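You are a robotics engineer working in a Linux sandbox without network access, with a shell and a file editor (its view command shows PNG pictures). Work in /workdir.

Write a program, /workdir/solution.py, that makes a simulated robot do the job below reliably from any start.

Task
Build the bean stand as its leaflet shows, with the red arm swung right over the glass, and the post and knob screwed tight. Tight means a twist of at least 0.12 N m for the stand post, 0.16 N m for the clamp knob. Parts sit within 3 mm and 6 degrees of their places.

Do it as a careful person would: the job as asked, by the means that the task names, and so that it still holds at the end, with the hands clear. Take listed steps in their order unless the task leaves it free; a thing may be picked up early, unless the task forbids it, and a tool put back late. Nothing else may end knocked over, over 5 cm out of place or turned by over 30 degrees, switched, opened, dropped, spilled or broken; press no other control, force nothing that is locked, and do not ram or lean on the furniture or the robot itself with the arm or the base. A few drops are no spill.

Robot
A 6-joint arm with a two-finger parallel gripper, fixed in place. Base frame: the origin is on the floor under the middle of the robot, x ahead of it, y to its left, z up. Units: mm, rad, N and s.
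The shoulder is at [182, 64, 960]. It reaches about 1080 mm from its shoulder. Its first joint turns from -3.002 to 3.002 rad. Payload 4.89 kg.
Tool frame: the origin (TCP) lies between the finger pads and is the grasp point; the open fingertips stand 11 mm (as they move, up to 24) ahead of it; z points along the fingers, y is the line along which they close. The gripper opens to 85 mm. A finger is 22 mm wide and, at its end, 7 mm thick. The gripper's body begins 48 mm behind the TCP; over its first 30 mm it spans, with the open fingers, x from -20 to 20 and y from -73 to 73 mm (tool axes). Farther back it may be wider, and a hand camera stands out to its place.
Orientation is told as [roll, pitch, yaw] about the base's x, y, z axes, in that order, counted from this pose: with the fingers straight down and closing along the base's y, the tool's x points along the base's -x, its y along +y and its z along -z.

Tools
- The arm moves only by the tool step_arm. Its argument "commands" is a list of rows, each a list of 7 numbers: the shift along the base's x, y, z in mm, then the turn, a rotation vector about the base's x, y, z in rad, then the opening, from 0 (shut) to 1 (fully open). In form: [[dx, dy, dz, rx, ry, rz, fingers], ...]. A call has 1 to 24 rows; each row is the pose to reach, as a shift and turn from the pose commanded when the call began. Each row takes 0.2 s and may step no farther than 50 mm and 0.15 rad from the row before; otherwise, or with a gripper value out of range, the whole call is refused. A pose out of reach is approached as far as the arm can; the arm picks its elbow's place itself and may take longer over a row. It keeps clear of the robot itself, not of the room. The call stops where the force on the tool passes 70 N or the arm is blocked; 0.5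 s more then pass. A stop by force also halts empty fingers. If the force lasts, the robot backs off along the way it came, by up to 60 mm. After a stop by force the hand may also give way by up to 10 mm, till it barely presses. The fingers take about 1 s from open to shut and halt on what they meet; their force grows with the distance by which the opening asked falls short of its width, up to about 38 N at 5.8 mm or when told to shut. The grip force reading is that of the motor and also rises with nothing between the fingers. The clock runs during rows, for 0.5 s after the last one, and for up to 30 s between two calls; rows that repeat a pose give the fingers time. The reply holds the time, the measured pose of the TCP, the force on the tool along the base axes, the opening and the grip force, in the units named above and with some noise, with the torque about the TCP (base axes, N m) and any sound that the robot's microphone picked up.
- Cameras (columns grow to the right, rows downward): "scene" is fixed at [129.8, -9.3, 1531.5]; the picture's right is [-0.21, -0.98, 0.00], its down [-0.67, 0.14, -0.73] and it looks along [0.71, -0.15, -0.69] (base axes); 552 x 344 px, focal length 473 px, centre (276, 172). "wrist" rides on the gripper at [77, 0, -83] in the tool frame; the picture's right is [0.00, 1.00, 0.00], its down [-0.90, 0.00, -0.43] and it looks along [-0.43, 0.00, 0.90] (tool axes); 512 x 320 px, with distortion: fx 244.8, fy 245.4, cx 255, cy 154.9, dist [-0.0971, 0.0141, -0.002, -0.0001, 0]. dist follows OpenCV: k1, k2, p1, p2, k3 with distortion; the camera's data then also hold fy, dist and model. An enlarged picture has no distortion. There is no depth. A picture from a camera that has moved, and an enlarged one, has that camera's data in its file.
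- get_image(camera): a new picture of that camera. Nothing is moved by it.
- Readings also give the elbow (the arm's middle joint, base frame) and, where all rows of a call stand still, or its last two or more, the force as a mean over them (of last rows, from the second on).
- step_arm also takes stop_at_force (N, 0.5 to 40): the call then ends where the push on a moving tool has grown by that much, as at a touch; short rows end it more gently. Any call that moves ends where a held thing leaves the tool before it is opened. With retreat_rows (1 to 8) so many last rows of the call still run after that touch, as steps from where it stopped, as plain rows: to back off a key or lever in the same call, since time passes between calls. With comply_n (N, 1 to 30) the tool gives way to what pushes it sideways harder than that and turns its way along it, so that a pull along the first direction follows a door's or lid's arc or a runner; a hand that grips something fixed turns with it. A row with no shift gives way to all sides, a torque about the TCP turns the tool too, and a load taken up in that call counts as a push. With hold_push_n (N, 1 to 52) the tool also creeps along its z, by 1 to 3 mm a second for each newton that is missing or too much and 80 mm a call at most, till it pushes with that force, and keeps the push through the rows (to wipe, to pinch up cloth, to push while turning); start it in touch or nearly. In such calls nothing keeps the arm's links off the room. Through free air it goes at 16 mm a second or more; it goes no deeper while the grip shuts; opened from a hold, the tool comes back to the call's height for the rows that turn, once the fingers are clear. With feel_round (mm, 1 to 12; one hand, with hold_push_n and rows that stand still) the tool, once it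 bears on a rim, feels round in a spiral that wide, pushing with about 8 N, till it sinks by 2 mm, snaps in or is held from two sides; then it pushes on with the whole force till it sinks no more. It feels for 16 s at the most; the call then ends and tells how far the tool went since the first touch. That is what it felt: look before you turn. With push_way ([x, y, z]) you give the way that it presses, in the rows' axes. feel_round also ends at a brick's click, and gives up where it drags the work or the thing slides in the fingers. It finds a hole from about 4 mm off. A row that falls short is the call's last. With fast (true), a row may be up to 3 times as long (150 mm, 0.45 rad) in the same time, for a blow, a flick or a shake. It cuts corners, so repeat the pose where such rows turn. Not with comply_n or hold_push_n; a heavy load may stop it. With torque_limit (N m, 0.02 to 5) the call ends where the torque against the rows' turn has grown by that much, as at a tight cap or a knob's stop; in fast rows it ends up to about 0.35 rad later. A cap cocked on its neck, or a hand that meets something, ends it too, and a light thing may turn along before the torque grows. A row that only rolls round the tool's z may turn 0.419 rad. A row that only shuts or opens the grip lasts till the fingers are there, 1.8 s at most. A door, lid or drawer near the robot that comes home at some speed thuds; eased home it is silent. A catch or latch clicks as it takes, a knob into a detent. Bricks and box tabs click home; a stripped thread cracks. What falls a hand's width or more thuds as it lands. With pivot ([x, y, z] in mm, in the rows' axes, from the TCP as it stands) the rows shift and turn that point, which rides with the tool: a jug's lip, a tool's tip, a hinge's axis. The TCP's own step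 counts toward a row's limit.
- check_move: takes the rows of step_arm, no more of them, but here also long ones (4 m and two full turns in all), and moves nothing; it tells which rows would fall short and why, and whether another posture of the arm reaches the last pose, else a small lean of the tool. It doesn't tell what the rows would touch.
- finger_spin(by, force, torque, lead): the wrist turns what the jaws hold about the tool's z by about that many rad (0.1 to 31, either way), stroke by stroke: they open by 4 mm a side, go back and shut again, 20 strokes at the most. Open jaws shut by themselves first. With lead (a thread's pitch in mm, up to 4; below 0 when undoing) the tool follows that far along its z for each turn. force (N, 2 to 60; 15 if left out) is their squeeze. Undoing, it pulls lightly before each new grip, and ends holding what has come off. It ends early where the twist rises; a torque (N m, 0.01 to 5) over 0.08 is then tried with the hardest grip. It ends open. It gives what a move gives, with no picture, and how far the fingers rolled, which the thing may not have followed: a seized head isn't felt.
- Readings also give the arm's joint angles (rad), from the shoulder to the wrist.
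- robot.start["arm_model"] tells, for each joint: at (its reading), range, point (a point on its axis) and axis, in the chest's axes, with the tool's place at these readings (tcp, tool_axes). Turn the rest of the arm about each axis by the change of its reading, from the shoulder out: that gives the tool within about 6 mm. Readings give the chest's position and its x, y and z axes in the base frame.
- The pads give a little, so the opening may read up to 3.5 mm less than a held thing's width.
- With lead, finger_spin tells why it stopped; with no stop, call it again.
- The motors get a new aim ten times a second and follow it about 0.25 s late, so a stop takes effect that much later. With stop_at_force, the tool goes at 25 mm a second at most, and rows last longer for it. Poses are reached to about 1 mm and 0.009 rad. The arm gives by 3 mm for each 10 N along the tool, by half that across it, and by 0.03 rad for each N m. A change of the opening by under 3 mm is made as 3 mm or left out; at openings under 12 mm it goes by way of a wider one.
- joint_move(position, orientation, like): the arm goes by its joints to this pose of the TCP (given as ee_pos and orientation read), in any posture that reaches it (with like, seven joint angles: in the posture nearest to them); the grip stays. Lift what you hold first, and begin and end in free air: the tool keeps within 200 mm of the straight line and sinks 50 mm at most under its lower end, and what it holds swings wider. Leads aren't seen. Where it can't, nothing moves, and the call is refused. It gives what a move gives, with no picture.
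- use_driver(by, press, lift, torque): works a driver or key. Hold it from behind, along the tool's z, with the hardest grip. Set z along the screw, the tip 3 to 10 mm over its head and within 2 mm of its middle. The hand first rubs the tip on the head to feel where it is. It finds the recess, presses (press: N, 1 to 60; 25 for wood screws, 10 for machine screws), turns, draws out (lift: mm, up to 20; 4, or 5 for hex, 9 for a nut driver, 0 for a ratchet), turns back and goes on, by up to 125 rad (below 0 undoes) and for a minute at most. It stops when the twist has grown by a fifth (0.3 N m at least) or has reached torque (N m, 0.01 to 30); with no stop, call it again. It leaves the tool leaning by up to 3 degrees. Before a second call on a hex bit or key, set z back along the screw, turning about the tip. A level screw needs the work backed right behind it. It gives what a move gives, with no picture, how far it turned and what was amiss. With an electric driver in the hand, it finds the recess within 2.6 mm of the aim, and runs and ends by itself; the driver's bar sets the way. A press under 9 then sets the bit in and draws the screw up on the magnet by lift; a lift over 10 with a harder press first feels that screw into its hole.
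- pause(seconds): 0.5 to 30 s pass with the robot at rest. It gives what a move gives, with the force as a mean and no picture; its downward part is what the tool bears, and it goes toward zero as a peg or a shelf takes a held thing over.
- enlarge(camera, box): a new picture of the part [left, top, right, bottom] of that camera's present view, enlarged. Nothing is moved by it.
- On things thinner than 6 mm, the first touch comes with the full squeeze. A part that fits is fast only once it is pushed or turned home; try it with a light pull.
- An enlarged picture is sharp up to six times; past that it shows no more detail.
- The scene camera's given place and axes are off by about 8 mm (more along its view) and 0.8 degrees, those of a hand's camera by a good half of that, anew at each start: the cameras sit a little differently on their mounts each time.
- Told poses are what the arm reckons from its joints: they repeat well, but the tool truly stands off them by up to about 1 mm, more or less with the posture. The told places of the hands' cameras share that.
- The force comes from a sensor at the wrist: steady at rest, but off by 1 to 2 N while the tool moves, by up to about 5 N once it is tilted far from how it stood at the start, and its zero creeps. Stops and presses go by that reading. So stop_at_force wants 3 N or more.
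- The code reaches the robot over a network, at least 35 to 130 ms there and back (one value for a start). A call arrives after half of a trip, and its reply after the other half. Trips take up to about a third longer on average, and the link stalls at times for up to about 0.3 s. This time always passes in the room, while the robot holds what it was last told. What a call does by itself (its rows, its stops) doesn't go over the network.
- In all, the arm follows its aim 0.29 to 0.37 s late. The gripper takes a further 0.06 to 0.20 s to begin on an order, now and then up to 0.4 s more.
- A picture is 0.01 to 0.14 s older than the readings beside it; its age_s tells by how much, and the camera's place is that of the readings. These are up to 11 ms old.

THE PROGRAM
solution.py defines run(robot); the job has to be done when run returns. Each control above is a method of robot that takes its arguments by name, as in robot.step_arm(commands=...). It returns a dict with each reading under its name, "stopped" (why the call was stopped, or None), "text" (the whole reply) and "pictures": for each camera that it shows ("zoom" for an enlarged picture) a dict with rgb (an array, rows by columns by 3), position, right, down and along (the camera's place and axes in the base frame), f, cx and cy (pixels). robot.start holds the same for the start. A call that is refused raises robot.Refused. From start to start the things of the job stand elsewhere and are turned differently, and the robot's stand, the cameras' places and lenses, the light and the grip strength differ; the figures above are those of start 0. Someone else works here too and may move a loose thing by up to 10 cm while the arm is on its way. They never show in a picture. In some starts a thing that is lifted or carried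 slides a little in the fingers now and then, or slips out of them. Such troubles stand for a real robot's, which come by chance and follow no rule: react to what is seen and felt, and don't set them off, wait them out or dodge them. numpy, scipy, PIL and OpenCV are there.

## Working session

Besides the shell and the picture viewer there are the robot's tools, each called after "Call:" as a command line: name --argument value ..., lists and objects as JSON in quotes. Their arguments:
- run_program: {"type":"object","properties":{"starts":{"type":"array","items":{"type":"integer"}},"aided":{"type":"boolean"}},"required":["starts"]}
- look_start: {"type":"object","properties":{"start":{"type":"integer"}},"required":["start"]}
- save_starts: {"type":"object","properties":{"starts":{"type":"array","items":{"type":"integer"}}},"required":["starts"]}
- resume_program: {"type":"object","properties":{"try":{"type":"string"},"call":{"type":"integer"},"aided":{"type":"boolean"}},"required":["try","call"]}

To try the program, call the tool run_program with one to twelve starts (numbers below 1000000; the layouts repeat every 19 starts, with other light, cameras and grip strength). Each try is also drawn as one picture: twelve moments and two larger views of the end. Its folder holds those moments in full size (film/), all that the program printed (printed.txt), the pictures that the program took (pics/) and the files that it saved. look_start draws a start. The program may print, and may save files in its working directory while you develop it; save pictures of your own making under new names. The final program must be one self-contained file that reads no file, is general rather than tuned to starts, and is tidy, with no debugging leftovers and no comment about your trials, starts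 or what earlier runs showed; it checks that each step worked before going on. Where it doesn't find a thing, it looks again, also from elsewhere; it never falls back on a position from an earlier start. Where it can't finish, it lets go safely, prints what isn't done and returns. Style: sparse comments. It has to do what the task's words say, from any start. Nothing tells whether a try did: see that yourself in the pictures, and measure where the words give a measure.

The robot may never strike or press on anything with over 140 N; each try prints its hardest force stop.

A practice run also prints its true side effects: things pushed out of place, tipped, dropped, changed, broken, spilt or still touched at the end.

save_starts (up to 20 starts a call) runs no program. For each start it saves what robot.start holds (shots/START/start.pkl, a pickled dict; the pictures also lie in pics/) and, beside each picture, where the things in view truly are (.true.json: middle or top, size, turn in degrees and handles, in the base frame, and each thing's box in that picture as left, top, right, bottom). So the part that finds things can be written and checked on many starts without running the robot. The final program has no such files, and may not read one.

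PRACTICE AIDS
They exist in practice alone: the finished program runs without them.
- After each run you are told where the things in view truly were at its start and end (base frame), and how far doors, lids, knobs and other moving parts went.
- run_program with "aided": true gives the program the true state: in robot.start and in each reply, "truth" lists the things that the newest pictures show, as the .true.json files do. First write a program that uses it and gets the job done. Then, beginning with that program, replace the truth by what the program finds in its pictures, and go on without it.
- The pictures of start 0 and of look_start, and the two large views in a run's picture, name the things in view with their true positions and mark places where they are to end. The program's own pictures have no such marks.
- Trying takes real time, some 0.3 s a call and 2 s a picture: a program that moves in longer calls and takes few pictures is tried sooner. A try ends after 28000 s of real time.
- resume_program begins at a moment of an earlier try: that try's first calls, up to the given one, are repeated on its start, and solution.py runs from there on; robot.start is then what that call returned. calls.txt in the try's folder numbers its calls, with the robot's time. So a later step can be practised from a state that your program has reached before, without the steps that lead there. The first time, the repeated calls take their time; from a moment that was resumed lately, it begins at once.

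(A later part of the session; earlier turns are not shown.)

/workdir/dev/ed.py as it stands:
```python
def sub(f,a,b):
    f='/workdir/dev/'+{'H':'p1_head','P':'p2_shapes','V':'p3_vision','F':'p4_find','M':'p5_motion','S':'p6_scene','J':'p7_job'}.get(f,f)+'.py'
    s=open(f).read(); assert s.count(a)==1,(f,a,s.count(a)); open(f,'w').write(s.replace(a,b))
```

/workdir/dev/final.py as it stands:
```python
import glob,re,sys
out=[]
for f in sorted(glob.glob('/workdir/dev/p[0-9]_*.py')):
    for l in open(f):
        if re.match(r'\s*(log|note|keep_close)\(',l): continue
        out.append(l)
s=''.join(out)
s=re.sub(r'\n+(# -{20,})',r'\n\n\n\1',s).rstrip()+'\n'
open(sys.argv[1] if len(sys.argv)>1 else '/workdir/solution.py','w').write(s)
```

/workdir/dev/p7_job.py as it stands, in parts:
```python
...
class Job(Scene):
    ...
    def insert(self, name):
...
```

```bash
cd /workdir && cat dev/p1_head.py dev/p5_motion.py
```

```text
"""Builds the bean stand: cradle, glass, post, sleeve, arm, knob, hopper, rod and cover."""
from contextlib import suppress
from copy import copy
from dataclasses import dataclass, field
from functools import partial
from itertools import product

import cv2
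import numpy as np
from scipy import ndimage
from scipy.spatial import ConvexHull, Delaunay, cKDTree
from scipy.spatial.transform import Rotation

UP = np.array([0.0, 0.0, 1.0])
FINGERS_DOWN = np.diag([-1.0, 1.0, -1.0])
FULL_OPENING = 85.0

# The wrist camera on its mount: place, and the picture's right, down and along, in tool axes.
LENS_AT = np.array([77.0, 0.0, -84.0])
LENS_AXES = np.array([[0.0, 1.0, 0.0], [-0.9028, 0.0, -0.43], [-0.43, 0.0, 0.9028]])


class Trouble(Exception):
    """A step did not work out."""


class NoWay(Trouble):
    """A part is out of reach, or hemmed in."""


class Dropped(Trouble):
    """The held part has left the fingers."""


def spin(rotvec):
    return Rotation.from_rotvec(rotvec).as_matrix()


def unit(v):
    return v / np.maximum(np.linalg.norm(v, axis=-1, keepdims=True), 1e-9)


def heading(angle):
    return np.array([np.cos(angle), np.sin(angle), 0.0])


def wrap(angle):
    return (angle + np.pi) % (2 * np.pi) - np.pi


def apart(a, b):
    """Horizontal distance."""
    return np.linalg.norm(np.asarray(a)[..., :2] - np.asarray(b)[..., :2], axis=-1)


def combinations(*ticks):
    return np.stack(np.meshgrid(*ticks, indexing="ij"), -1).reshape(-1, len(ticks)).astype(float)


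def circle(radius, height=0.0, count=24):
    angle = (np.arange(count) + 0.5) * 2 * np.pi / count
    return np.stack([radius * np.cos(angle), radius * np.sin(angle), np.full(count, height)], -1)


@dataclass
class Frame:
    """A place and three axes (columns)."""
    at: np.ndarray
    axes: np.ndarray = field(default_factory=lambda: np.eye(3))

    def outer(self, points):
        return np.asarray(points) @ self.axes.T + self.at

    def inner(self, points):
        return (np.asarray(points) - self.at) @ self.axes

    def __matmul__(self, other):
        return Frame(self.outer(other.at), self.axes @ other.axes)

    def inverse(self):
        return Frame(-self.at @ self.axes, self.axes.T)

    @property
    def yaw(self):
        return np.arctan2(self.axes[1, 0], self.axes[0, 0])


def upright(at, yaw=0.0):
    return Frame(np.array(at, float), spin(UP * yaw))


def leaning(frame):
    return np.arccos(np.clip(frame.axes[2, 2], -1, 1))


def stands(frame):
    return leaning(frame) < 0.2


def tool_frame(pose):
    """A pose is x, y, z, yaw and the tilt about the line along which the fingers close."""
    return Frame(np.array(pose[:3], float), spin(UP * pose[3]) @ spin([0, pose[4], 0]) @ FINGERS_DOWN)


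def tip_reach(opening):
    """How far the fingertips stand ahead of the TCP."""
    return np.sqrt(57.0 ** 2 - (opening / 2 - 5.5) ** 2) - 32.4


# ---------------------------------------------------------------- the arm and the room

class Linkage:
    """The arm's reach, from its model."""

    def __init__(self, start):
        model = start["arm_model"]
        point = np.array(model["point"]) + start["chest position"]
        axis = np.array(model["axis"])
        tcp = np.array(model["tcp"]) + start["chest position"]

        def gap(i, j):
            return np.linalg.norm(np.cross(point[j] - point[i], axis[i]))

        self.pivot = np.array([*point[0][:2], point[1][2]])
        self.length = gap(1, 3) + gap(3, 4)
        self.sideways = (point[6] - point[0]) @ axis[1]
        self.wrist = abs((point[6] - point[4]) @ axis[5])
        self.hand = abs((tcp - point[5]) @ axis[6])
        self.roll_limit = min(np.abs(model["range"][6]))

    def bearing(self, point):
        """The first joint's angle with the wrist over that point."""
        out = np.asarray(point)[:2] - self.pivot[:2]
        return np.arctan2(out[1], out[0]) - np.arcsin(min(self.sideways / np.hypot(*out), 1.0))

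    def spare(self, pose):
        """The length left before the elbow is straight; below zero the pose is not to be had."""
        tool = tool_frame(pose)
        centre = tool.outer([0, 0, -self.hand])
        bearing = self.bearing(centre)
        across = heading(bearing + np.pi / 2)
        link = unit(np.cross(across, tool.axes[:, 2]))
        out = centre + self.wrist * link - self.pivot
        stretch = np.linalg.norm(out - (out @ across) * across)
        roll = np.arctan2(np.cross(across, tool.axes[:, 1]) @ tool.axes[:, 2], across @ tool.axes[:, 1])
        roll = bearing - pose[3] + wrap(roll - bearing + pose[3])
        if abs(roll) > self.roll_limit - 0.1 or stretch < 0.4 * self.length:
            return -1.0
        return self.length - 3.0 - stretch

    def drawn_in(self, pose, by):
        return pose - [*(unit(pose[:2] - self.pivot[:2]) * by), 0, 0, 0]

    def within_reach(self, pose):
        """The pose, drawn in toward the robot as far as the reach demands."""
        for _ in range(4):
            spare = self.spare(pose)
            if spare >= 0:
                break
            pose = self.drawn_in(pose, 0.5 - 1.1 * spare)
        return pose


def hand_points(opening):
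    """Points on the outside of the gripper, its camera and the wrist, in tool axes."""
    half, tip = opening / 2, tip_reach(opening)
    boxes = [(-20, 20, 0, 72, -100, -60), (-20, 20, 0, 45, -60, -48), (-20, 20, half, min(half + 42, 75), -60, tip - 55),
             (-16, 16, half, half + 31, tip - 55, tip - 38), (-11, 11, half, half + 14, tip - 38, tip - 7),
             (-11, 11, half, half + 7, tip - 7, tip), (64, 104, 0, 23, -122, -85), (38, 64, 0, 15, -130, -108),
             (-58, -34, 0, 19, -125, -84)]
    points = [circle(radius, z) for radius, z in ((38, -100), (40, -140), (42, -180), (60, -200), (60, -290))]
    for box in boxes:
        ticks = [np.linspace(a, b, int((b - a) / 9) + 2) for a, b in np.reshape(box, (3, 2))]
        block = np.stack(np.meshgrid(*ticks, indexing="ij"), -1)
        outer = np.ones(block.shape[:3], bool)
        outer[1:-1, 1:-1, :-1] = False
        points += [block[outer], block[outer] * [1, -1, 1]]
    return np.vstack(points)


class Relief:
    """The height of whatever stands on the bench, grown by several margins."""

    CELL, CORNER, CELLS = 2.0, np.array([100.0, -800.0]), (600, 800)
    MARGINS = (0, 3, 6, 10, 15, 22)

    def __init__(self, tops, bench):
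        self.bench = bench
        height = np.full(self.CELLS, -1e3, np.float32)
        np.maximum.at(height, self.cells(tops), tops[:, 2])
        self.grown = []
        for margin in self.MARGINS:
            size = 2 * int(np.ceil(margin / self.CELL)) + 3
            disc = cv2.getStructuringElement(cv2.MORPH_ELLIPSE, (size, size))
            self.grown.append(np.maximum(cv2.dilate(height, disc) + 0.7 * margin, bench + 1))

    def cells(self, points):
        index = np.round((points[:, :2] - self.CORNER) / self.CELL).astype(int)
        return tuple(np.clip(index, 0, np.array(self.CELLS) - 1).T)

    def clearance(self, points):
        """The widest margin that all the points keep; below zero, they would strike something."""
        cells = self.cells(points)
        room = -1
        for margin, grown in zip(self.MARGINS, self.grown):
            if np.any(points[:, 2] < grown[cells]):
                break
            room = margin
        return room

    def rise(self, points):
        """How far the points have to be raised to keep the widest margin."""
        return float(np.max(np.maximum(self.grown[-1][self.cells(points)], self.bench + 12) - points[:, 2]))


class Hand:
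    """Moves the tool through absolute poses, and keeps track of the pose that was commanded."""

    def __init__(self, robot):
        self.robot, self.linkage = robot, Linkage(robot.start)
        self.reading = robot.start
        self.order = self.opening / FULL_OPENING
        self.pose = np.zeros(5)
        self.adopt()

    @property
    def opening(self):
        return min(float(self.reading["grip_width"]), FULL_OPENING)

    @property
    def measured(self):
        turn = Rotation.from_euler("xyz", self.reading["orientation"]).as_matrix()
        return Frame(np.array(self.reading["ee_pos"], float), turn @ FINGERS_DOWN)

    def adopt(self):
        """Takes the measured pose for the commanded one."""
        self.aim = self.measured
        _, tilt, yaw = self.reading["orientation"]
        joints = self.reading["joint angles"]
        near = joints[0] - joints[-1]
        self.pose = np.array([*self.aim.at, near + wrap(yaw - near), tilt])

    def follow(self, poses, **options):
        """Runs through the poses, one to a row. Returns whether the last was reached unhindered."""
        for first in range(0, len(poses), 22):
            part = poses[first:first + 22]
            rows = []
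            for pose in part:
                frame = tool_frame(pose)
                turn = Rotation.from_matrix(frame.axes @ self.aim.axes.T).as_rotvec()
                rows.append([*map(float, frame.at - self.aim.at), *map(float, turn), float(self.order)])
            self.reading = self.robot.step_arm(commands=rows, **options)
            self.pose, self.aim = np.array(part[-1]), tool_frame(part[-1])
            text = self.reading["text"]
            if self.reading["stopped"] or "stopped in row" in text or "out of reach" in text:
                self.adopt()
                if "left the tool" in text:
                    raise Dropped("the part slipped out of the fingers")
                return False
        return True

    def line(self, start, end, step, turn=0.125):
        """Poses from start to end, eased at both ends and at most step mm and turn rad apart."""
        way = np.asarray(end, float) - start
        rows = max(np.linalg.norm(way[:3]) / step, np.hypot(*way[3:]) / turn)
        count = int(np.ceil(rows + 1.5)) if rows > 1 else 1
        pace = np.minimum(np.minimum(np.arange(1, count + 1), np.arange(count, 0, -1)) / 2, 1.0)
        pace = pace if pace.sum() >= rows else np.ones(count)
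        return list(start + np.outer(np.cumsum(pace) / pace.sum(), way))

    def go(self, *stops, step=40.0, **options):
        poses = [self.pose]
        for stop in stops:
            if not np.allclose(poses[-1], stop, atol=1e-3):
                poses += self.line(poses[-1], stop, step)
        return self.follow(poses[1:] + poses[-1:], **options)

    def raised(self, height):
        return self.pose + [0, 0, height, 0, 0]

    def climb(self, height):
        """Goes straight up to that height, as far as the reach lets it."""
        top = self.raised(max(height - self.pose[2], 0))
        self.follow([self.linkage.within_reach(pose) for pose in self.line(self.pose, top, 25.0)])

    def grip(self, opening):
        self.order = float(np.clip(opening / FULL_OPENING, 0, 1))
        self.follow([self.pose] * 3)
```

```bash
cd /workdir && python3 - <<'E'
import sys; sys.path.insert(0,'dev')
from ed import sub
sub('S','''evidence = (share - 0.3) * sum(len(match.points) for match in matches)''','''evidence = (share - (0.3 if shape.clear else 0.37)) * sum(len(match.points) for match in matches)''')
E
python3 dev/final.py /tmp/fin.py; awk 'length>120 {print FILENAME": "FNR": "$0}' /tmp/fin.py; cat dev/p2_shapes.py
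```

```text
/tmp/fin.py: 522:                     _, share, (match,) = fit_part([picture], SHAPES[name], frame, [2, 2, min(slide, 9), 0, 0, 0], reaches)
/tmp/fin.py: 856:     boxes = [(-20, 20, 0, 72, -100, -60), (-20, 20, 0, 45, -60, -48), (-20, 20, half, min(half + 42, 75), -60, tip - 55),
/tmp/fin.py: 1117:         frame, share, _ = fit_part([picture], shape, frame, [2, 2, 1.5 if seated else 0.3, lean, lean, turn], others=others)
/tmp/fin.py: 1144:             if name in (*self.done, "post") or picture.shows(frame.outer(shape.spots)).mean() < 0.8 or relief.clearance(sight) < 0:
/tmp/fin.py: 1176:                 rows.append([self.view_from(radius, np.arctan2(out[1], out[0]) + side / radius) for side in (-75, 0, 75)])
/tmp/fin.py: 1290:             choices.append((len(poses) - apart(target, self.linkage.pivot) / 150 - 0.3 * names.index(name), name, poses))
/tmp/fin.py: 1617:         ways = [(GRASPS[name], lambda hold: self.choose_place(name, hold)[0])] * (SEATS[name].on in ("base", *self.done))

# ---------------------------------------------------------------- shapes of the parts

class Turned:
    """A round body: its (radius, height) section, the corners that show as circles, and rolled rims."""

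    GRAIN = 4.0

    def __init__(self, section, circles, x=0.0, skip=None, beads=()):
        self.section, self.circles, self.skip, self.beads = np.array(section, float), circles, skip, beads
        self.centre = np.array([x, 0.0, 0.0])
        self.radius, self.height = self.section.max(0)
        size = np.ceil(self.section.max(0) * self.GRAIN).astype(int) + 4
        solid = np.zeros(size[::-1], np.uint8)
        cv2.fillPoly(solid, [np.round(self.section * self.GRAIN).astype(np.int32)], 1)
        self.solid = cv2.erode(solid, np.ones((3, 3), np.uint8)).astype(bool)

    def holds(self, points):
        row = np.round(points[..., 2] * self.GRAIN).astype(int)
        col = np.round(apart(points, self.centre) * self.GRAIN).astype(int)
        rows, cols = self.solid.shape
        return self.solid[np.clip(row, 0, rows - 1), np.minimum(col, cols - 1)] & (row > 0)

    def edges(self, eye):
        """Points and tangents of the circles and of the outline seen from the eye."""
        points, tangents = [], []
        for radius, height in self.circles:
            ring = circle(radius, height, int(24 + 2.4 * radius))
            if self.skip:
                ring = ring[~self.skip(ring)]
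            points.append(ring + self.centre)
            tangents.append(unit(np.cross(UP, ring)))
        view = eye - self.centre
        for radius, height, thickness in self.beads:
            ring = circle(radius, height, int(24 + 2.4 * radius))
            along = unit(np.cross(UP, ring))
            for side in (-0.5, 0.5):
                points.append(ring + self.centre + side * thickness * unit(np.cross(along, view - ring)))
                tangents.append(along)
        for (r0, h0), (r1, h1) in zip(self.section[:-1], self.section[1:]):
            if h1 - h0 < 5 or r0 == 0:
                continue
            cosine = (r0 + (r1 - r0) / (h1 - h0) * (view[2] - h0)) / max(np.hypot(*view[:2]), 1e-6)
            if abs(cosine) > 0.8:
                continue
            for side in (-1, 1):
                out = heading(np.arctan2(view[1], view[0]) + side * np.arccos(cosine))
                foot, top = out * r0 + UP * h0, out * r1 + UP * h1
                line = np.linspace(foot, top, int((h1 - h0) / 2.5) + 3)[1:-1]
                points.append(line + self.centre)
                tangents.append(np.tile(unit(top - foot), (len(line), 1)))
        return np.vstack(points), np.vstack(tangents)

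    def falls(self):
        """The frames in which the body can lie on a level top, other than upright."""
        rows, columns = np.nonzero(self.solid)
        centre = np.array([0, np.average(rows, weights=columns) / self.GRAIN])
        hull = ConvexHull(np.vstack([self.section, self.section * [-1, 1]]))
        frames = []
        for (out, up, offset), (a, b) in zip(hull.equations, hull.points[hull.simplices]):
            lean = np.arctan2(abs(out), -up)
            side = np.linalg.norm(b - a)
            if out > -1e-6 and lean > 0.5 and side > 13 and -5 < (centre - a) @ (b - a) / side < side + 5:
                frames.append(Frame(np.array([-centre[1] * np.sin(lean), 0, -offset]), spin([0, lean, 0])))
        return frames

    def skin(self):
        """Points all over the surface."""
        sides = zip(self.section, np.roll(self.section, -1, axis=0))
        steps = [step for a, b in sides if a[0] + b[0] > 0
                 for step in np.linspace(a, b, int(np.linalg.norm(b - a) / 2.5) + 1, endpoint=False)]
        return np.vstack([circle(r, h, int(2 + 2.6 * r)) for r, h in steps]) + self.centre


class Slab:
    """A box that lies on z = 0, with the edges of its top that are of use."""

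    def __init__(self, x0, x1, half_width, height, ends):
        self.low, self.high = np.array([x0, -half_width, 0.0]), np.array([x1, half_width, height])
        self.height = height
        corners = np.array([[x0, -half_width, height], [x1, -half_width, height],
                            [x1, half_width, height], [x0, half_width, height]], float)
        sides = [(corners[i], corners[(i + 1) % 4]) for i in range(0, 4, 1 if ends else 2)]
        lines = [np.linspace(a, b, 20)[2:-2] for a, b in sides]
        self.points = np.vstack(lines)
        self.tangents = np.vstack([np.tile(unit(line[-1] - line[0]), (len(line), 1)) for line in lines])

    def holds(self, points):
        return np.all((points > self.low + 0.3) & (points < self.high - 0.3), axis=-1)

    def edges(self, eye):
        return self.points, self.tangents

    def skin(self):
        x, y = (np.linspace(self.low[i], self.high[i], int((self.high[i] - self.low[i]) / 2.5) + 2) for i in (0, 1))
        return combinations(x, y, [0, self.height])


class Shape:
    """sunk: how much of its foot may be hidden in the rack."""

    def __init__(self, paint, *bodies, clear=False, sunk=0.0):
        self.paint, self.bodies, self.clear, self.sunk = paint, bodies, clear, sunk
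        self.round = len(bodies) == 1
        self.height = max(body.height for body in bodies)
        self.skin = np.vstack([body.skin() for body in bodies])
        self.spots = self.skin[np.linspace(0, len(self.skin) - 1, 150).astype(int)]
        self.middle = (self.skin.min(0) + self.skin.max(0)) / 2
        self.length = np.ptp(self.skin, axis=0).max()
        self.falls = bodies[0].falls() if self.round else []

    def hides(self, points, eye):
        steps = np.concatenate([np.arange(0.7, 8, 0.7), np.arange(8, 110, 2.0)])
        rays = points[:, None] + unit(eye - points)[:, None] * steps[:, None]
        return np.any([body.holds(rays).any(1) for body in self.bodies], axis=0)

    def edges(self, eye):
        points, tangents = (np.vstack(x) for x in zip(*(body.edges(eye) for body in self.bodies)))
        seen = np.ones(len(points), bool) if self.clear else ~self.hides(points, eye)
        return points[seen], tangents[seen]


SPAN = 100.0  # from the post's axis to the glass's
PLATE_TOP = 14.0
SHAPES = {
    "base": Shape(
        "slate",
        Turned([(29.9, 0), (33.3, 0), (33.3, 18.7), (31, 18.7), (29.9, 17.6)], [(33.3, 18.7), (29.9, 17.6)], x=SPAN),
        Turned([(0, 13), (3.9, 13), (3.9, 22.1), (3, 23.2), (0, 23.2)], [(3, 23.2), (3.9, 22.1)]),
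        Slab(-40, 150, 50, PLATE_TOP, ends=True)),
    "cradle": Shape(
        "blue",
        Turned([(0, 0), (28.9, 0), (28.9, 24), (26.3, 24), (25.55, 23.3), (25.55, 3), (0, 3)],
               [(28.9, 24), (25.55, 23.3), (28.8, 0.6)])),
    "glass": Shape(
        "pale",
        Turned([(0, 0), (23.5, 0), (27.6, 63.5), (29, 65), (28.2, 66), (0, 66)], [(26.8, 63.8), (23.35, 0)],
               beads=[(28.15, 65.05, 1.9)]),
        clear=True),
    "post": Shape(
        "steel",
        Turned([(0, 0), (9.95, 0), (9.95, 70.8), (6, 70.8), (6, 119.8), (3.9, 121), (3.9, 131), (3, 132.2), (0, 132.2)],
               [(9.95, 0), (9.95, 11.1), (9.95, 12.25), (9.95, 70.6), (6, 119.8), (3, 132.2)]),
        sunk=32),
    "sleeve": Shape(
        "black",
        Turned([(6.45, 0), (10.9, 0), (10.9, 30), (7.3, 30), (6.45, 29.2)], [(10.9, 30), (6.45, 29.2), (10.9, 0.4)])),
    "arm": Shape(
        "red",
        Turned([(6.4, 0), (12.95, 0), (12.95, 22), (6.4, 22)], [(12.95, 22), (6.4, 22)]),
        Turned([(13.1, 0), (18.95, 0), (18.95, 14), (14.1, 14), (13.1, 13)], [(18.95, 14), (13.1, 13)],
               x=SPAN, skip=lambda p: (p[:, 0] < -15) & (np.abs(p[:, 1]) < 8)),
        Slab(11, 82, 7, 14, ends=False)),
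    "knob": Shape(
        "black",
        Turned([(0, 0), (8, 0), (8, 4.3), (17.7, 4.3), (17.7, 19.4), (15.7, 21.3), (0, 21.3)],
               [(15.7, 21.3), (17.6, 19.4), (17.7, 4.3), (8, 0)])),
    "hopper": Shape(
        "white",
        Turned([(8, 0), (12.5, 0), (12.5, 30), (17, 30), (17, 34), (28, 50.4), (28, 85), (24.6, 85), (24.6, 51),
                (13, 34), (8, 34)], [(27.95, 85), (24.6, 84.8), (28, 50.4), (17, 30), (12.5, 0)])),
    "rod": Shape(
        "yellow",
        Turned([(0, 0), (7.7, 0), (7.7, 11.8), (11.5, 11.8), (11.5, 15.8), (6, 15.8), (6, 103.3), (4.3, 105), (0, 105)],
               [(11.5, 15.8), (11.4, 11.8), (6, 103.3), (4.3, 105)])),
    "cover": Shape(
        "red",
        Turned([(6.85, 0), (23.5, 0), (23.5, 6.2), (28.45, 6.2), (28.45, 10.1), (11.8, 10.1), (11.8, 24), (6.85, 24)],
               [(28.45, 10.1), (28.4, 6.2), (11.8, 24), (6.85, 24), (23.5, 0), (6.85, 0)])),
}
```

```bash
cd /workdir && cat dev/p3_vision.py
```

```text
# ---------------------------------------------------------------- pictures

EDGE_NOISE = 0.5


class Mount:
    """Where the wrist camera truly sits, against its told place: a shift and a turn in its own axes."""

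    def __init__(self):
        self.error = np.zeros(6)

    def true(self, told):
        return told @ Frame(self.error[:3], spin(self.error[3:]))


class Picture:
    def __init__(self, data, mount, blocks):
        """blocks: boxes in tool axes that hide what lies behind them."""
        self.mount, self.blocks = mount, blocks
        self.rgb = np.asarray(data["rgb"], np.uint8)
        self.size = np.array(self.rgb.shape[1::-1])
        self.focal = np.array([data["f"], data.get("fy", data["f"])], float)
        self.centre = np.array([data["cx"], data["cy"]], float)
        self.dist = data.get("dist")
        axes = np.array([data["right"], data["down"], data["along"]], float).T
        self.told = Frame(np.array(data["position"], float), Rotation.from_matrix(axes).as_matrix())
        self.tool = self.told @ Frame(LENS_AT, Rotation.from_matrix(LENS_AXES.T).as_matrix()).inverse()
        self.smooth = cv2.GaussianBlur(np.float32(self.rgb), (0, 0), 0.6 if self.dist is not None else 1.0)
        self.fields = {}
        self.heed = None

    @property
    def lens(self):
        return self.mount.true(self.told)

    def pixels(self, points, lens=None):
        q = (lens or self.lens).inner(points)
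        xy = np.clip(q[..., :2] / np.maximum(q[..., 2:], 1.0), -1.7, 1.7)
        if self.dist is not None:
            k1, k2, p1, p2, k3 = self.dist
            x, y = xy[..., 0], xy[..., 1]
            r2 = x * x + y * y
            radial = 1 + r2 * (k1 + r2 * (k2 + r2 * k3))
            xy = np.stack([x * radial + 2 * p1 * x * y + p2 * (r2 + 2 * x * x),
                           y * radial + p1 * (r2 + 2 * y * y) + 2 * p2 * x * y], -1)
        return xy * self.focal + self.centre

    def scale(self, point):
        """Pixels to a millimetre at that point."""
        return self.focal[0] / max(self.lens.inner(point)[2], 1.0)

    def shows(self, points, margin=3):
        """Which points lie in the picture and are not hidden by the fingers."""
        uv = self.pixels(points)
        inside = np.all((uv > margin) & (uv < self.size - 1 - margin), axis=-1)
        eye = self.tool.inner(self.lens.at)
        ray = self.tool.inner(points) - eye
        inside &= self.lens.inner(points)[..., 2] > 20
        for low, high in self.blocks:
            with np.errstate(divide="ignore", invalid="ignore"):
                a, b = (low - eye) / ray, (high - eye) / ray
            inside &= np.minimum(a, b).max(-1) > np.minimum(np.maximum(a, b).min(-1), 1.0)
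        return inside

    def edge_field(self, blur):
        """The colour gradient's outer product, levelled so that faint and strong edges count much alike."""
        blur = max(round(blur * 4) / 4, 0.5)
        if blur not in self.fields:
            light = cv2.blur(self.smooth.mean(2), (9, 9))[..., None] + 60
            dx, dy = (cv2.Sobel(self.smooth, -1, *way, scale=0.125) / light for way in ((1, 0), (0, 1)))
            product = np.stack([(dx * dx).sum(2), (dx * dy).sum(2), (dy * dy).sum(2)], -1)
            product /= (product[..., 0] + product[..., 2])[..., None] + 0.035 ** 2
            self.fields[blur] = cv2.GaussianBlur(product, (0, 0), blur)
        return self.fields[blur]

    def changed_since(self, earlier):
        """The same picture, but heeded only where it differs from an earlier one of the same view."""
        ahead = self.lens.outer(combinations([-250, 0, 250], [-150, 0, 150], 450))
        warp = cv2.estimateAffine2D(earlier.pixels(ahead), self.pixels(ahead))[0]
        then = cv2.warpAffine(earlier.smooth, warp, self.smooth.shape[1::-1], borderMode=cv2.BORDER_REPLICATE)
        now, then = np.log(self.smooth + 30), np.log(then + 30)
        now -= np.median(now - then, axis=(0, 1))
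        near = np.ones((5, 5))
        beyond = np.maximum(now - cv2.dilate(then, near), cv2.erode(then, near) - now).max(2)
        picture = copy(self)
        picture.heed = cv2.blur(cv2.dilate(np.float32(cv2.blur(beyond, (3, 3)) > 0.02), near), (5, 5))
        return picture

    def colours(self, uv, image=None):
        flat = uv.reshape(-1, uv.shape[-2], 2).astype(np.float32)
        image = self.smooth if image is None else image
        found = cv2.remap(image, flat, None, cv2.INTER_LINEAR, borderMode=cv2.BORDER_REPLICATE)
        return found.reshape(uv.shape[:-1] + image.shape[2:])


def hand_blocks(opening):
    """Boxes in tool axes that enclose the fingers, their links and the palm."""
    half, tip = opening / 2, tip_reach(opening)
    blocks = [([-21, -45, -110], [21, 45, -46])]
    for x, y0, y1, z0, z1 in [(12, half - 0.5, half + 16, tip - 40, tip + 1.5),
                              (21, half / 2 - 3, half + 34, -100, tip - 45),
                              (17, half - 6, half + 30, tip - 50, tip - 33)]:
        blocks += [([-x, y0, z0], [x, y1, z1]), ([-x, -y1, z0], [x, -y0, z1])]
    return [(np.array(low, float), np.array(high, float)) for low, high in blocks]


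@dataclass
class Match:
    """Points of a part's edges, and where a picture shows them."""
    picture: Picture
    points: np.ndarray
    found: np.ndarray
    normals: np.ndarray
    weights: np.ndarray

    def misses(self, frame, lens=None):
        """How far, in mm, the edges of a part at that frame lie from those seen."""
        off = self.picture.pixels(frame.outer(self.points), lens) - self.found
        return (off * self.normals).sum(1) / self.picture.scale(frame.at)


def outline(picture, shape, frame, others=()):
    """The edges of a part that the picture can show: points in the part, pixels and their normals."""
    eye = picture.lens.at
    points, tangents = shape.edges(frame.inner(eye))
    world = frame.outer(points)
    keep = picture.shows(world)
    for other, where in others:
        keep &= ~other.hides(where.inner(world), where.inner(eye))
    points, tangents = points[keep], tangents[keep]
    uv = picture.pixels(frame.outer(points))
    along = unit(picture.pixels(frame.outer(points + 0.2 * tangents)) - uv)
    return points, uv, along[:, ::-1] * [1, -1]


def edge_profiles(picture, uv, normals, reach):
    """The contrast across each edge point, at half-pixel steps to either side."""
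    steps = np.arange(-np.ceil(reach) - 0.5, np.ceil(reach) + 0.6, 0.5)
    across = uv[:, None] + normals[:, None] * steps[:, None]
    side = normals[:, None, ::-1] * [1, -1]
    values = sum(picture.colours(across + side * k) for k in (-1.5, 0.0, 1.5)) / 3
    slope = np.linalg.norm(values[:, 2:] - values[:, :-2], axis=-1)
    return steps[1:-1], slope / (values.mean((1, 2))[:, None] + 60)


def match_edges(picture, shape, frame, reach_mm, others=()):
    points, uv, normals = outline(picture, shape, frame, others)
    if len(points) < 12:
        raise Trouble("the part is out of view")
    reach = max(reach_mm * picture.scale(frame.at), 1.5)
    steps, contrast = edge_profiles(picture, uv, normals, reach)
    before, here, after = contrast[:, :-2], contrast[:, 1:-1], contrast[:, 2:]
    merit = np.where((here >= before) & (here > after), np.minimum(here, 0.15), 0)
    merit = merit * np.exp(-1.5 * (steps[1:-1] / reach) ** 2)
    best = (np.arange(len(points)), merit.argmax(1))
    bend = np.minimum(before[best] - 2 * here[best] + after[best], -1e-9)
    offset = steps[1:-1][best[1]] + np.clip(0.25 * (before[best] - after[best]) / bend, -0.5, 0.5)
    weights = np.clip((here[best] - 0.012) / 0.035, 0, 1) * (merit[best] > 0)
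    return Match(picture, points, uv + normals * offset[:, None], normals, weights)


def moved(frame, change, axes=np.eye(3)):
    """The frame shifted and turned about its own origin, both given in those axes."""
    return Frame(frame.at + axes @ change[:3], spin(axes @ change[3:]) @ frame.axes)


def edge_support(picture, uv, normals, blur):
    """How strongly, from 0 to 1, the picture shows an edge at those pixels and across those normals."""
    xx, xy, yy = np.moveaxis(picture.colours(uv, picture.edge_field(blur)), -1, 0)
    nx, ny = normals[..., 0], normals[..., 1]
    return np.maximum((xx - yy) * (nx * nx - ny * ny) + 4 * xy * nx * ny, 0)


def search(picture, shape, frame, changes, step, others=(), pivot=None, costs=0.0):
    """The frame, after that one of the changes (shift and turn, in the pivot's axes) that suits the picture best."""
    points, _, normals = outline(picture, shape, frame, others)
    if len(points) < 12:
        raise Trouble("the part is out of view")
    pivot = pivot or Frame(frame.at)
    points = pivot.inner(frame.outer(points))
    support = []
    for batch in np.array_split(changes, len(changes) // 200 + 1):
        uv = picture.pixels(pivot.outer(points @ spin(batch[:, 3:]).transpose(0, 2, 1) + batch[:, None, :3]))
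        support.extend(edge_support(picture, uv, normals, 0.6 * step * picture.scale(frame.at)).mean(1))
    best = changes[np.argmax(np.array(support) - costs)]
    return pivot @ Frame(best[:3], spin(best[3:])) @ pivot.inverse() @ frame


def slide_onto(picture, shape, frame, reach_mm, others=(), lifts=0):
    """The level shift within reach, after one of the lifts, that lays the part's edges best on the picture's."""
    coarse = max(reach_mm / 12, 0.7)
    for reach, step, ups in ((reach_mm, coarse, lifts), (1.07 * coarse, coarse / 2.8, 0)):
        ticks = np.arange(-reach, reach + 0.01, step)
        frame = search(picture, shape, frame, combinations(ticks, ticks, ups, 0, 0, 0), step, others)
    return frame


def robust_solve(misses, x, weights, softness, rounds):
    """Gauss-Newton that discounts misses beyond the softness; x is in units of its own doubt."""
    for _ in range(rounds):
        miss = misses(x)
        slopes = np.array([misses(x + d) - miss for d in 0.01 * np.eye(len(x))]).T / 0.01
        w = weights / (1 + (miss / softness) ** 2) ** 2 / EDGE_NOISE ** 2
        x = x - np.linalg.solve(slopes.T @ (slopes * w[:, None]) + np.eye(len(x)), slopes.T @ (w * miss) + x)
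    return x


def fit_part(pictures, shape, frame, doubt, reaches=(1.5, 0.8, 0.5), axes=np.eye(3), others=()):
    """Fits a part's frame to pictures. doubt: how far it may be off in each of its six ways.

    Returns the frame, the share of its edges that the pictures bear out, and the matches.
    """
    doubt = np.array(doubt, float)
    free = np.flatnonzero(doubt)

    def at(x):
        change = np.zeros(6)
        change[free] = x * doubt[free]
        return moved(frame, change, axes)

    x = np.zeros(len(free))
    for reach in reaches:
        matches = [match_edges(p, shape, at(x), reach, others) for p in pictures]
        weights = np.concatenate([m.weights for m in matches])
        x = robust_solve(lambda y: np.concatenate([m.misses(at(y)) for m in matches]), x, weights, 0.6 * reach, 3)
    close = [np.abs(m.misses(at(x))) < max(0.3, 0.7 / m.picture.scale(frame.at)) for m in matches]
    return at(x), float(np.mean(weights * np.concatenate(close))), matches


def calibrate(mount, sightings, bench):
    """Finds the camera's mounting error and the bench's height from round parts seen from many poses.

    sightings: for each part, its name, rough frame and pictures. Returns the height and the scatter.
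    """
    places = [frame.at[:2].copy() for _, frame, _ in sightings]
    for slide, reaches in ((20.0, (1.5, 0.8)), (2.0, (0.8, 0.5))):
        found = []
        for index, (name, _, pictures) in enumerate(sightings):
            for picture in pictures:
                try:
                    frame = slide_onto(picture, SHAPES[name], upright([*places[index], bench]), slide)
                    _, share, (match,) = fit_part([picture], SHAPES[name], frame, [2, 2, min(slide, 9), 0, 0, 0], reaches)
                except Trouble:
                    continue
                if share > 0.45:
                    found.append((index, match))
        if len(found) < 6:
            raise Trouble("too few sightings to calibrate the camera")

        doubt = np.array([5.0] * 3 + [0.01] * 3 + [10.0] * (1 + 2 * len(places)))
        start = np.concatenate([np.zeros(6), [bench], *places])

        def misses(x):
            values = start + x * doubt
            mount.error = values[:6]
            frames = [upright([*xy, values[6]]) for xy in values[7:].reshape(-1, 2)]
            return np.concatenate([match.misses(frames[index]) for index, match in found])

        x = np.concatenate([mount.error, np.zeros(len(doubt) - 6)]) / doubt
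        weights = np.concatenate([match.weights for _, match in found])
        for softness in (slide * 2, slide / 2, 1.0, 0.6):
            x = robust_solve(misses, x, weights, softness, 2)
        scatter = float(np.median(np.abs(misses(x))[weights > 0.5]))
        values = start + x * doubt
        bench, places = values[6], list(values[7:].reshape(-1, 2))
    return bench, scatter
```

```bash
cd /workdir && cat dev/p4_find.py; cat dev/debug.py; cat dev/sum.sh
```

```text
# ---------------------------------------------------------------- finding the parts

# Ranges of lightness, red over green and blue over green, as logarithms against the bench's colour.
PAINTS = {
    "red": [(-1.3, 0.2), (0.5, 2.0), (-0.2, 0.35)],
    "blue": [(-1.4, 0.0), (-0.6, -0.12), (0.33, 1.3)],
    "yellow": [(-1.2, 0.2), (0.05, 0.33), (-2.2, -0.7)],
    "slate": [(-1.1, -0.3), (-0.2, -0.04), (0.06, 0.3)],
    "black": [(-3.0, -0.4), (-0.08, 0.06), (-0.06, 0.1)],
    "pale": [(-0.35, 0.6), (-0.08, 0.06), (-0.06, 0.1)],
    "white": [(-0.7, 0.8), (-0.08, 0.08), (-0.1, 0.08)],
    "steel": [(-0.6, 0.8), (-0.08, 0.2), (-0.3, 0.08)],
}


def paint_matches(picture, uv, white, paints):
    """For each paint, how well, from 0 to 1, these pixels suit it."""
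    red, green, blue = np.moveaxis(np.log(picture.colours(uv) / white + 0.05), -1, 0)
    values = (red + green + blue) / 3, red - green, blue - green
    heed = 1 if picture.heed is None else picture.colours(uv, picture.heed)
    for paint in paints:
        miss = sum((np.maximum(np.maximum(low - value, value - high), 0) / give) ** 2
                   for value, (low, high), give in zip(values, PAINTS[paint], (0.15, 0.06, 0.06)))
        yield heed / (1 + miss)


class Overview:
    """Pictures laid over one another level by level, as if seen from straight above.

    Its layers: the edges that run in each of several ways, the paints, upright edges, and the weights.
    """

    CELL, LEVEL, WAYS, BORDER = 2.0, 4.0, 8, 80
    ONE, ZERO = 120, 64  # how the layers' values are kept as bytes
    WALLS, WEIGHT = -2, -1

    def __init__(self, pictures, bench, white, low, high):
        self.bench, self.low = bench, np.array(low, float)
        self.size = np.ceil((high - self.low) / self.CELL).astype(int)
        ticks = [np.arange(count + 2 * self.BORDER) for count in self.size]
        self.cells = combinations(*ticks).reshape(len(ticks[0]), -1, 2).astype(np.float32)
        self.sheets = [self.flatten(picture, white) for picture in pictures]
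        self.layers, self.weights = {}, {}

    def flatten(self, picture, white):
        """The picture's layers as cast on the bench."""
        eye = picture.lens.at
        grain = (eye[2] - self.bench) / 280
        ticks = np.arange(-100, 101) * 4 * grain
        ground = combinations(eye[0] + ticks, eye[1] + ticks, self.bench).reshape(len(ticks), -1, 3)
        weight = picture.shows(ground) * np.maximum(unit(eye - ground)[..., 2] - 0.5, 0) * 2 / grain
        column, row, columns, rows = cv2.boundingRect((weight > 0).astype(np.uint8))

        def finer(values):
            return cv2.resize(values[row:row + rows, column:column + columns].astype(np.float32), None, fx=4, fy=4)

        uv = finer(picture.pixels(ground))
        flat = picture.colours(uv)
        light = cv2.blur(flat.mean(2), (9, 9))[..., None] + 60
        dx, dy = (cv2.Sobel(flat, -1, *way, scale=0.125) / light for way in ((0, 1), (1, 0)))
        xx, xy, yy = (dx * dx).sum(2), (dx * dy).sum(2), (dy * dy).sum(2)

        def edges(x, y):
            along = ((yy - xx) * (x * x - y * y) - 4 * xy * x * y) / (xx + yy + 0.03 ** 2)
            return cv2.GaussianBlur(np.maximum(along, 0).astype(np.float32), (0, 0), 1.0)

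        ways = [edges(*heading(way * np.pi / self.WAYS)[:2]) for way in range(self.WAYS)]
        clutter = cv2.GaussianBlur(np.mean(ways, axis=0), (0, 0), 6)
        walls = edges(*np.moveaxis(unit(finer(ground - eye)[..., :2]), -1, 0))
        layers = [*(way - clutter for way in ways), *paint_matches(picture, uv, white, PAINTS), walls - clutter, 1]
        weight = cv2.erode(finer(weight), np.ones((7, 7)))
        layers = [np.clip(layer * weight * self.ONE + self.ZERO + 0.5, 0, 255).astype(np.uint8) for layer in layers]
        return eye, ground[row, column, :2] - 1.5 * grain, grain, layers

    def overlay(self, level, index, radius=0):
        """With a radius: the lesser of the values that far to the left and right, as each picture sees it."""
        total = np.full(self.cells.shape[:2], -self.ZERO * len(self.sheets), np.int16)
        for eye, corner, grain, layers in self.sheets:
            spread = (eye[2] - self.bench) / max(eye[2] - self.bench - level * self.LEVEL, 20)
            foot = (eye[:2] - self.low) / self.CELL + self.BORDER
            scale = self.CELL * spread / grain
            x, y = (eye[:2] - corner) / grain - foot * scale
            sheet = cv2.warpAffine(layers[index], np.array([[scale, 0, y], [0, scale, x]]), self.cells.shape[1::-1],
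                                   flags=cv2.INTER_LINEAR | cv2.WARP_INVERSE_MAP, borderValue=self.ZERO)
            if radius:
                side = unit(self.cells - foot.astype(np.float32)) * np.float32([1, -1]) * (radius / self.CELL)
                sheet = np.minimum(*(cv2.remap(sheet, self.cells[..., ::-1] + way, None, cv2.INTER_LINEAR,
                                               borderValue=self.ZERO) for way in (side, -side)))
            total += sheet
        return total

    def layer(self, level, index, radius=0):
        if level not in self.weights:
            self.weights[level] = self.overlay(level, self.WEIGHT) + self.ONE // 10
        if (level, index, radius) not in self.layers:
            mean = self.overlay(level, index, radius) * np.float32(self.ONE) / self.weights[level]
            self.layers[level, index, radius] = np.clip(np.rint(mean), -127, 127).astype(np.int8)
        return self.layers[level, index, radius]

    def gather(self, points, kinds):
        """The mean over these points of their layers, for every place to which they could be shifted."""
        cells = np.round(points / [self.CELL, self.CELL, self.LEVEL]).astype(int) + [self.BORDER, self.BORDER, 0]
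        total = np.zeros(self.size, np.int16)
        for (x, y, level), kind in zip(cells, kinds):
            total += self.layer(level, *kind)[x:x + self.size[0], y:y + self.size[1]]
        return total / np.float32(self.ONE * len(points))

    def likely_frames(self, shape, rest, taken, count):
        """The places, away from the points taken, at which a part that rests so suits the pictures best."""
        eye = rest.inner(UP * 3000 + [30, 20, 0])
        points, tangents = shape.edges(eye)
        chosen = np.linspace(0, len(points) - 1, 70).astype(int)
        points, tangents = rest.outer(points[chosen]), tangents[chosen] @ rest.axes.T
        spots = rest.outer(shape.spots[~shape.hides(shape.spots, eye)][::2])
        paint = [(self.WAYS + list(PAINTS).index(shape.paint),)] * len(spots)
        standing = shape.round and abs(rest.axes[2, 2]) > 0.99
        walls = 0
        if standing and shape.height > 60:
            heights = np.linspace(0.3, 0.85, 4) * shape.height
            radii = [int(round(apart(shape.skin[np.abs(shape.skin[:, 2] - h) < 2], UP).max())) for h in heights]
            walls = self.gather(rest.outer(np.outer(heights, UP)), [(self.WALLS, r) for r in radii])
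        best, turn = np.zeros(self.size), np.zeros(self.size)
        for yaw in [0.0] if standing else np.arange(72) * np.pi / 36:
            ways = np.round((np.arctan2(tangents[:, 1], tangents[:, 0]) + yaw) / np.pi * self.WAYS).astype(int)
            turned = upright([0, 0, 0], yaw)
            edges = self.gather(turned.outer(points), zip(ways % self.WAYS))
            score = (edges + walls) * self.gather(turned.outer(spots), paint)
            turn[score > best] = yaw
            best = np.maximum(best, score)
        peaks = np.argwhere((best == ndimage.maximum_filter(best, 11)) & (best > 0.02))
        frames, least = [], 0
        for peak in peaks[np.argsort(-best[tuple(peaks.T)])]:
            if len(frames) == count or best[tuple(peak)] < least:
                break
            frame = upright([*(self.low + peak * self.CELL), self.bench], turn[tuple(peak)]) @ rest
            if np.mean(taken.query(frame.outer(shape.spots))[0] < 4) < 0.2:
                frames.append(frame)
                least = least or 0.5 * best[tuple(peak)]
        return frames


def edge_merit(picture, uv, normals, blur):
    """For each set of pixels, by how much more the picture's edges run with the part's than across them."""
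    along, across = (edge_support(picture, uv, way, blur).mean(1) for way in (normals, normals[:, ::-1] * [1, -1]))
    return along - across


def scour(pictures, shape, rest, place, reach):
    """The frames, within reach of that place, at which a part that rests so suits the pictures best."""
    ticks = np.arange(-reach, reach + 1, 2.5)
    shifts, found = combinations(ticks, ticks, 0), []
    count = 1 if shape.round and abs(rest.axes[2, 2]) > 0.99 else int(0.8 * shape.length)
    for yaw in np.arange(count) * 2 * np.pi / count:
        frame = upright(place, yaw) @ rest
        frame.at[:2] += (place - frame.outer(shape.middle))[:2]
        score = np.zeros(len(shifts))
        for picture in pictures:
            points, _, normals = outline(picture, shape, frame)
            few = slice(None, None, len(points) // 100 + 1)
            if len(points) > 20:
                uv = picture.pixels(frame.outer(points[few]) + shifts[:, None])
                score += edge_merit(picture, uv, normals[few], 1.2 * picture.scale(place))
        found.append((score.max(), Frame(frame.at + shifts[score.argmax()], frame.axes)))
    frames = []
    for _, frame in sorted(found, key=lambda option: -option[0]):
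        if all(np.trace(frame.axes.T @ other.axes) < 2.7 for other in frames):
            frames.append(frame)
    return frames[:3]


def judge(pictures, shape, frame, white, others=(), reach=4.0, lift=0.0):
    """How well, from 0 to 1, the best pictures bear out a part near that frame, and where they have it."""
    worth = [p.shows(frame.outer(shape.spots)).mean() ** 2 * p.scale(frame.at) for p in pictures]
    views = []
    for picture in [pictures[i] for i in np.argsort(worth)[::-1][:5] if worth[i] > 0.4 * max(worth)]:
        points, _, normals = outline(picture, shape, frame, others)
        spots = frame.outer(shape.spots[~shape.hides(shape.spots, frame.inner(picture.lens.at))])
        spots = spots[picture.shows(spots)]
        few = np.flatnonzero(points[:, 2] >= shape.sunk * stands(frame))[::len(points) // 150 + 1]
        if len(few) > 20 and len(spots) > 5:
            paint, = paint_matches(picture, picture.pixels(spots), white, [shape.paint])
            views.append((picture, points[few], normals[few], paint.mean()))
    if not views:
        return 0.0, frame
    for step in (reach / 2, reach / 5):
        ticks = np.arange(-2, 3) * step
        turns = [0] if shape.round and abs(frame.axes[2, 2]) > 0.99 else ticks / shape.length * 1.5
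        changes = combinations(ticks, ticks, np.unique(ticks[::2] * lift / reach), 0, 0, turns)
        middle = Frame(frame.outer(shape.middle))
        score = 0
        for picture, points, normals, paint in views:
            points = middle.inner(frame.outer(points)) @ spin(changes[:, 3:]).transpose(0, 2, 1) + changes[:, None, :3]
            uv = picture.pixels(middle.outer(points))
            score = score + edge_merit(picture, uv, normals, 0.6 * step * picture.scale(frame.at)) * paint / len(views)
        frame = moved(middle, changes[score.argmax()]) @ middle.inverse() @ frame
    return float(score.max()), frame


def stereo_points(left, right, contrast):
    """Points on whatever two pictures, taken side by side, both show with at least that contrast."""
    baseline = right.lens.at - left.lens.at
    down = unit(np.cross(left.lens.axes[:, 2] + right.lens.axes[:, 2], baseline))
    axes = np.array([unit(baseline), down, np.cross(unit(baseline), down)])
    focal, most = left.focal[0], 160
    rays = combinations(np.arange(-170, 170), np.arange(-300 - most, 300), focal).reshape(340, -1, 3)
    rays = rays[..., [1, 0, 2]] / focal @ axes
    gain = 160 / np.percentile(left.rgb, 80)
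    views = [np.clip(p.colours(p.pixels(p.lens.at + 300 * rays), p.rgb) * gain, 0, 255).astype(np.uint8)
             for p in (left, right)]
    matcher = cv2.StereoSGBM_create(0, most, 5, P1=600, P2=2400, disp12MaxDiff=1, uniquenessRatio=10,
                                    speckleWindowSize=80, speckleRange=1)
    shift = matcher.compute(*views)[::2, ::2] / 16
    texture = cv2.blur(np.abs(cv2.Sobel(views[0], cv2.CV_32F, 1, 0, scale=0.125)).max(2), (3, 3))[::2, ::2]
    near = (shift > 12) & (texture >= contrast)
    points = left.lens.at + rays[::2, ::2][near] * (focal * np.linalg.norm(baseline) / shift[near])[:, None]
    return points[left.shows(points, 4) & right.shows(points, 4)]


def surfaces(rows, known, contrast):
    """The points on which two or more pairs of pictures agree, but for those on the known points."""
    clouds = []
    for left, right in (pair for row in rows for pair in zip(row, row[1:])):
        points = stereo_points(left, right, contrast)
        for picture in (left, right):
            points = points[cKDTree(picture.pixels(known)).query(picture.pixels(points), distance_upper_bound=5)[0] > 5]
        clouds.append(np.unique(np.round(points / 3), axis=0) * 3)
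    points = np.vstack(clouds)
    votes = sum(cKDTree(cloud).query(points, distance_upper_bound=6)[0] < 6 for cloud in clouds)
    return points[votes > 1]


def bench_look(points, pictures):
    """The height and the colour of the largest level surface."""
    counts, heights = np.histogram(points[:, 2], np.arange(300.5, 1100, 3))
    level = points[np.abs(points[:, 2] - heights[np.convolve(counts, [1, 2, 1], "same").argmax()] - 1.5) < 8][::20]
    colours = np.vstack([p.colours(p.pixels(level)[None])[0][p.shows(level)] for p in pictures])
    return float(np.mean(level[:, 2])), np.median(colours, axis=0)


def slope_beyond(points):
    """More points up the plane on which these lie: a leaning leaflet rises past what the pictures show of it."""
    chosen = points
    for _ in range(3):
        normal = np.linalg.eigh(np.cov(chosen.T))[1][:, 0]
        off = np.abs((points - chosen.mean(0)) @ normal)
        chosen = points[off <= max(np.percentile(off, 70), 25)]
    uphill = unit(UP - normal * normal[2])
    return np.vstack([chosen + uphill * distance for distance in np.arange(20, 260, 20)])

import pickle, time, traceback
np.set_printoptions(precision=2, suppress=True, linewidth=200)
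_N = [0]
def log(*a):
    with open('log.txt', 'a') as f:
        print(*[round(float(x), 2) if isinstance(x, (float, np.floating)) else x for x in a], file=f)
def note(kind, name, pic, shape, frame, share, others, *more):
    _N[0] += 1
    log(f"  [{_N[0]}]", kind, name, frame.at, share, *more)
    im = cv2.resize((255 * (pic.rgb / 255) ** 0.8).astype('u1'), None, fx=1.5, fy=1.5, interpolation=cv2.INTER_CUBIC)
    for u in outline(pic, shape, frame, others)[1]:
        cv2.circle(im, tuple(np.round(((u + .5) * 1.5 - .5) * 16).astype(int)), 16, (0, 255, 0), -1, cv2.LINE_AA, 4)
    cv2.putText(im, f"{_N[0]} {kind} {name} {share:.2f}", (5, 25), 0, 0.9, (255, 0, 255), 2)
    cv2.imwrite(f"n{_N[0]:03d}_{kind}_{name}.jpg", im[..., ::-1])
NAMES={'stand base':'base','glass cradle':'cradle','measuring glass':'glass','spacer sleeve':'sleeve','swing arm':'arm','bean hopper':'hopper','stopper rod':'rod','hopper cover':'cover','stand post':'post','clamp knob':'knob'}
def true_frames(T):
    out={}
    for t in T:
        k=NAMES.get(t['name'])
        if not k: continue
        yaw=np.radians(t['yaw']); p=np.array([*t['centre'][:2],t['foot_top_z'][0]])
        if k=='base': p=p-55*heading(yaw)
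        if k=='arm': p=p-53*heading(yaw)
        out[k]=upright(p,yaw)
    return out
def true_yaws(robot):
    if not _TRUTH: return ''
    d = {NAMES.get(t['name']): t for t in robot.get_image(camera='wrist').get('truth', [])}
    return {n: d[n]['yaw'] for n in ('base', 'post', 'arm', 'knob') if n in d}
def true_middle(name):
    return [(t['centre'], t.get('size'), t['foot_top_z']) for t in _TRUTH.values() if NAMES.get(t['name']) == name]
def keep_close(job, name, frames, pictures):
    pickle.dump(dict(name=name, frames=[(f.at, f.axes) for f in frames], pictures=[(p.data, p.blocks) for p in pictures], error=job.mount.error, white=job.white, bench=job.bench,
                     known={n: (f.at, f.axes) for n, f in job.frames.items()}, truth=true_middle(name)), open(f'close{_N[0]:03d}.pkl', 'wb'))
_fix = Scene.note_fixtures
_S = [0]
def _kept(job, rows):
    _fix(job, rows); _S[0] += 1
    pickle.dump(dict(rows=[[p.data for p in r] for r in rows], T=list(_TRUTH.values()), pivot=job.linkage.pivot, error=job.mount.error, bench=job.bench, white=job.white, done=job.done,
                     frames={n: (f.at, f.axes) for n, f in job.frames.items()}, fixtures=job.fixtures), open('survey2.pkl' if _S[0] < 3 else f'again{_S[0]}.pkl', 'wb'))
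Scene.note_fixtures = _kept
_TRUTH = {}
def off_truth(name, frame):
    T = true_frames(_TRUTH.values())
    if name not in T: return frame.at
    return np.r_[frame.at - T[name].at, np.degrees(wrap(frame.yaw - T[name].yaw)) * (name in ('base', 'arm'))]
_init = Picture.__init__
def _keep(self, data, *a):
    _init(self, data, *a); self.data = data
Picture.__init__ = _keep
STD = 't,ee_pos,orientation,contact_force,moment,grip_width,gripper_force,joint angles,elbow,chest position,chest axes,mean force'.split(',')
class Spy:
    def __init__(self, robot): self.r = robot; self.n = 0
    def __getattr__(self, k):
        v = getattr(self.r, k)
        if k in ('start', 'Refused'): return v
        def call(**kw):
            out = v(**kw); self.n += 1
            for t in out.get('truth') or []:
                old = _TRUTH.get(t['name'])
                if old and np.linalg.norm(np.subtract(old['centre'], t['centre'])) > 20 and k == 'get_image': log("TRUTH MOVED", t['name'], old['centre'], t['centre'], self.n)
                _TRUTH[t['name']] = t
            if out.get('stopped') and 'as much as was asked' not in out['stopped'] and 'it sank' not in out['stopped']:
                log("STOP", self.n, k, out.get('t'), out.get('ee_pos'), out['stopped'][:170])
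            with open('texts.txt', 'a') as f:
                print(self.n, k, out.get('t'), out.get('ee_pos'), out.get('contact_force'), out.get('grip_width'), {a: b for a, b in kw.items() if a != 'commands'}, [l for l in out['text'].splitlines() if l.split(':')[0] not in STD and not l.startswith(('joints allow', 'stops so')) and k not in ('enlarge', 'get_image')], file=f)
            snd = [l for l in out['text'].splitlines() if 'sound' in l or 'heard' in l]
            if snd: log("SOUND", self.n, k, out.get('t'), snd)
            return out
        return call
for d in /workdir/runs/$1*; do echo "== $d"; grep -E "${2:-inserted [a-z]* [123]|STOP|SOUND|MOVED|DROPPED|RETRY|Trouble|Error}" $d/log.txt | cut -c1-${3:-260}; done; date
```

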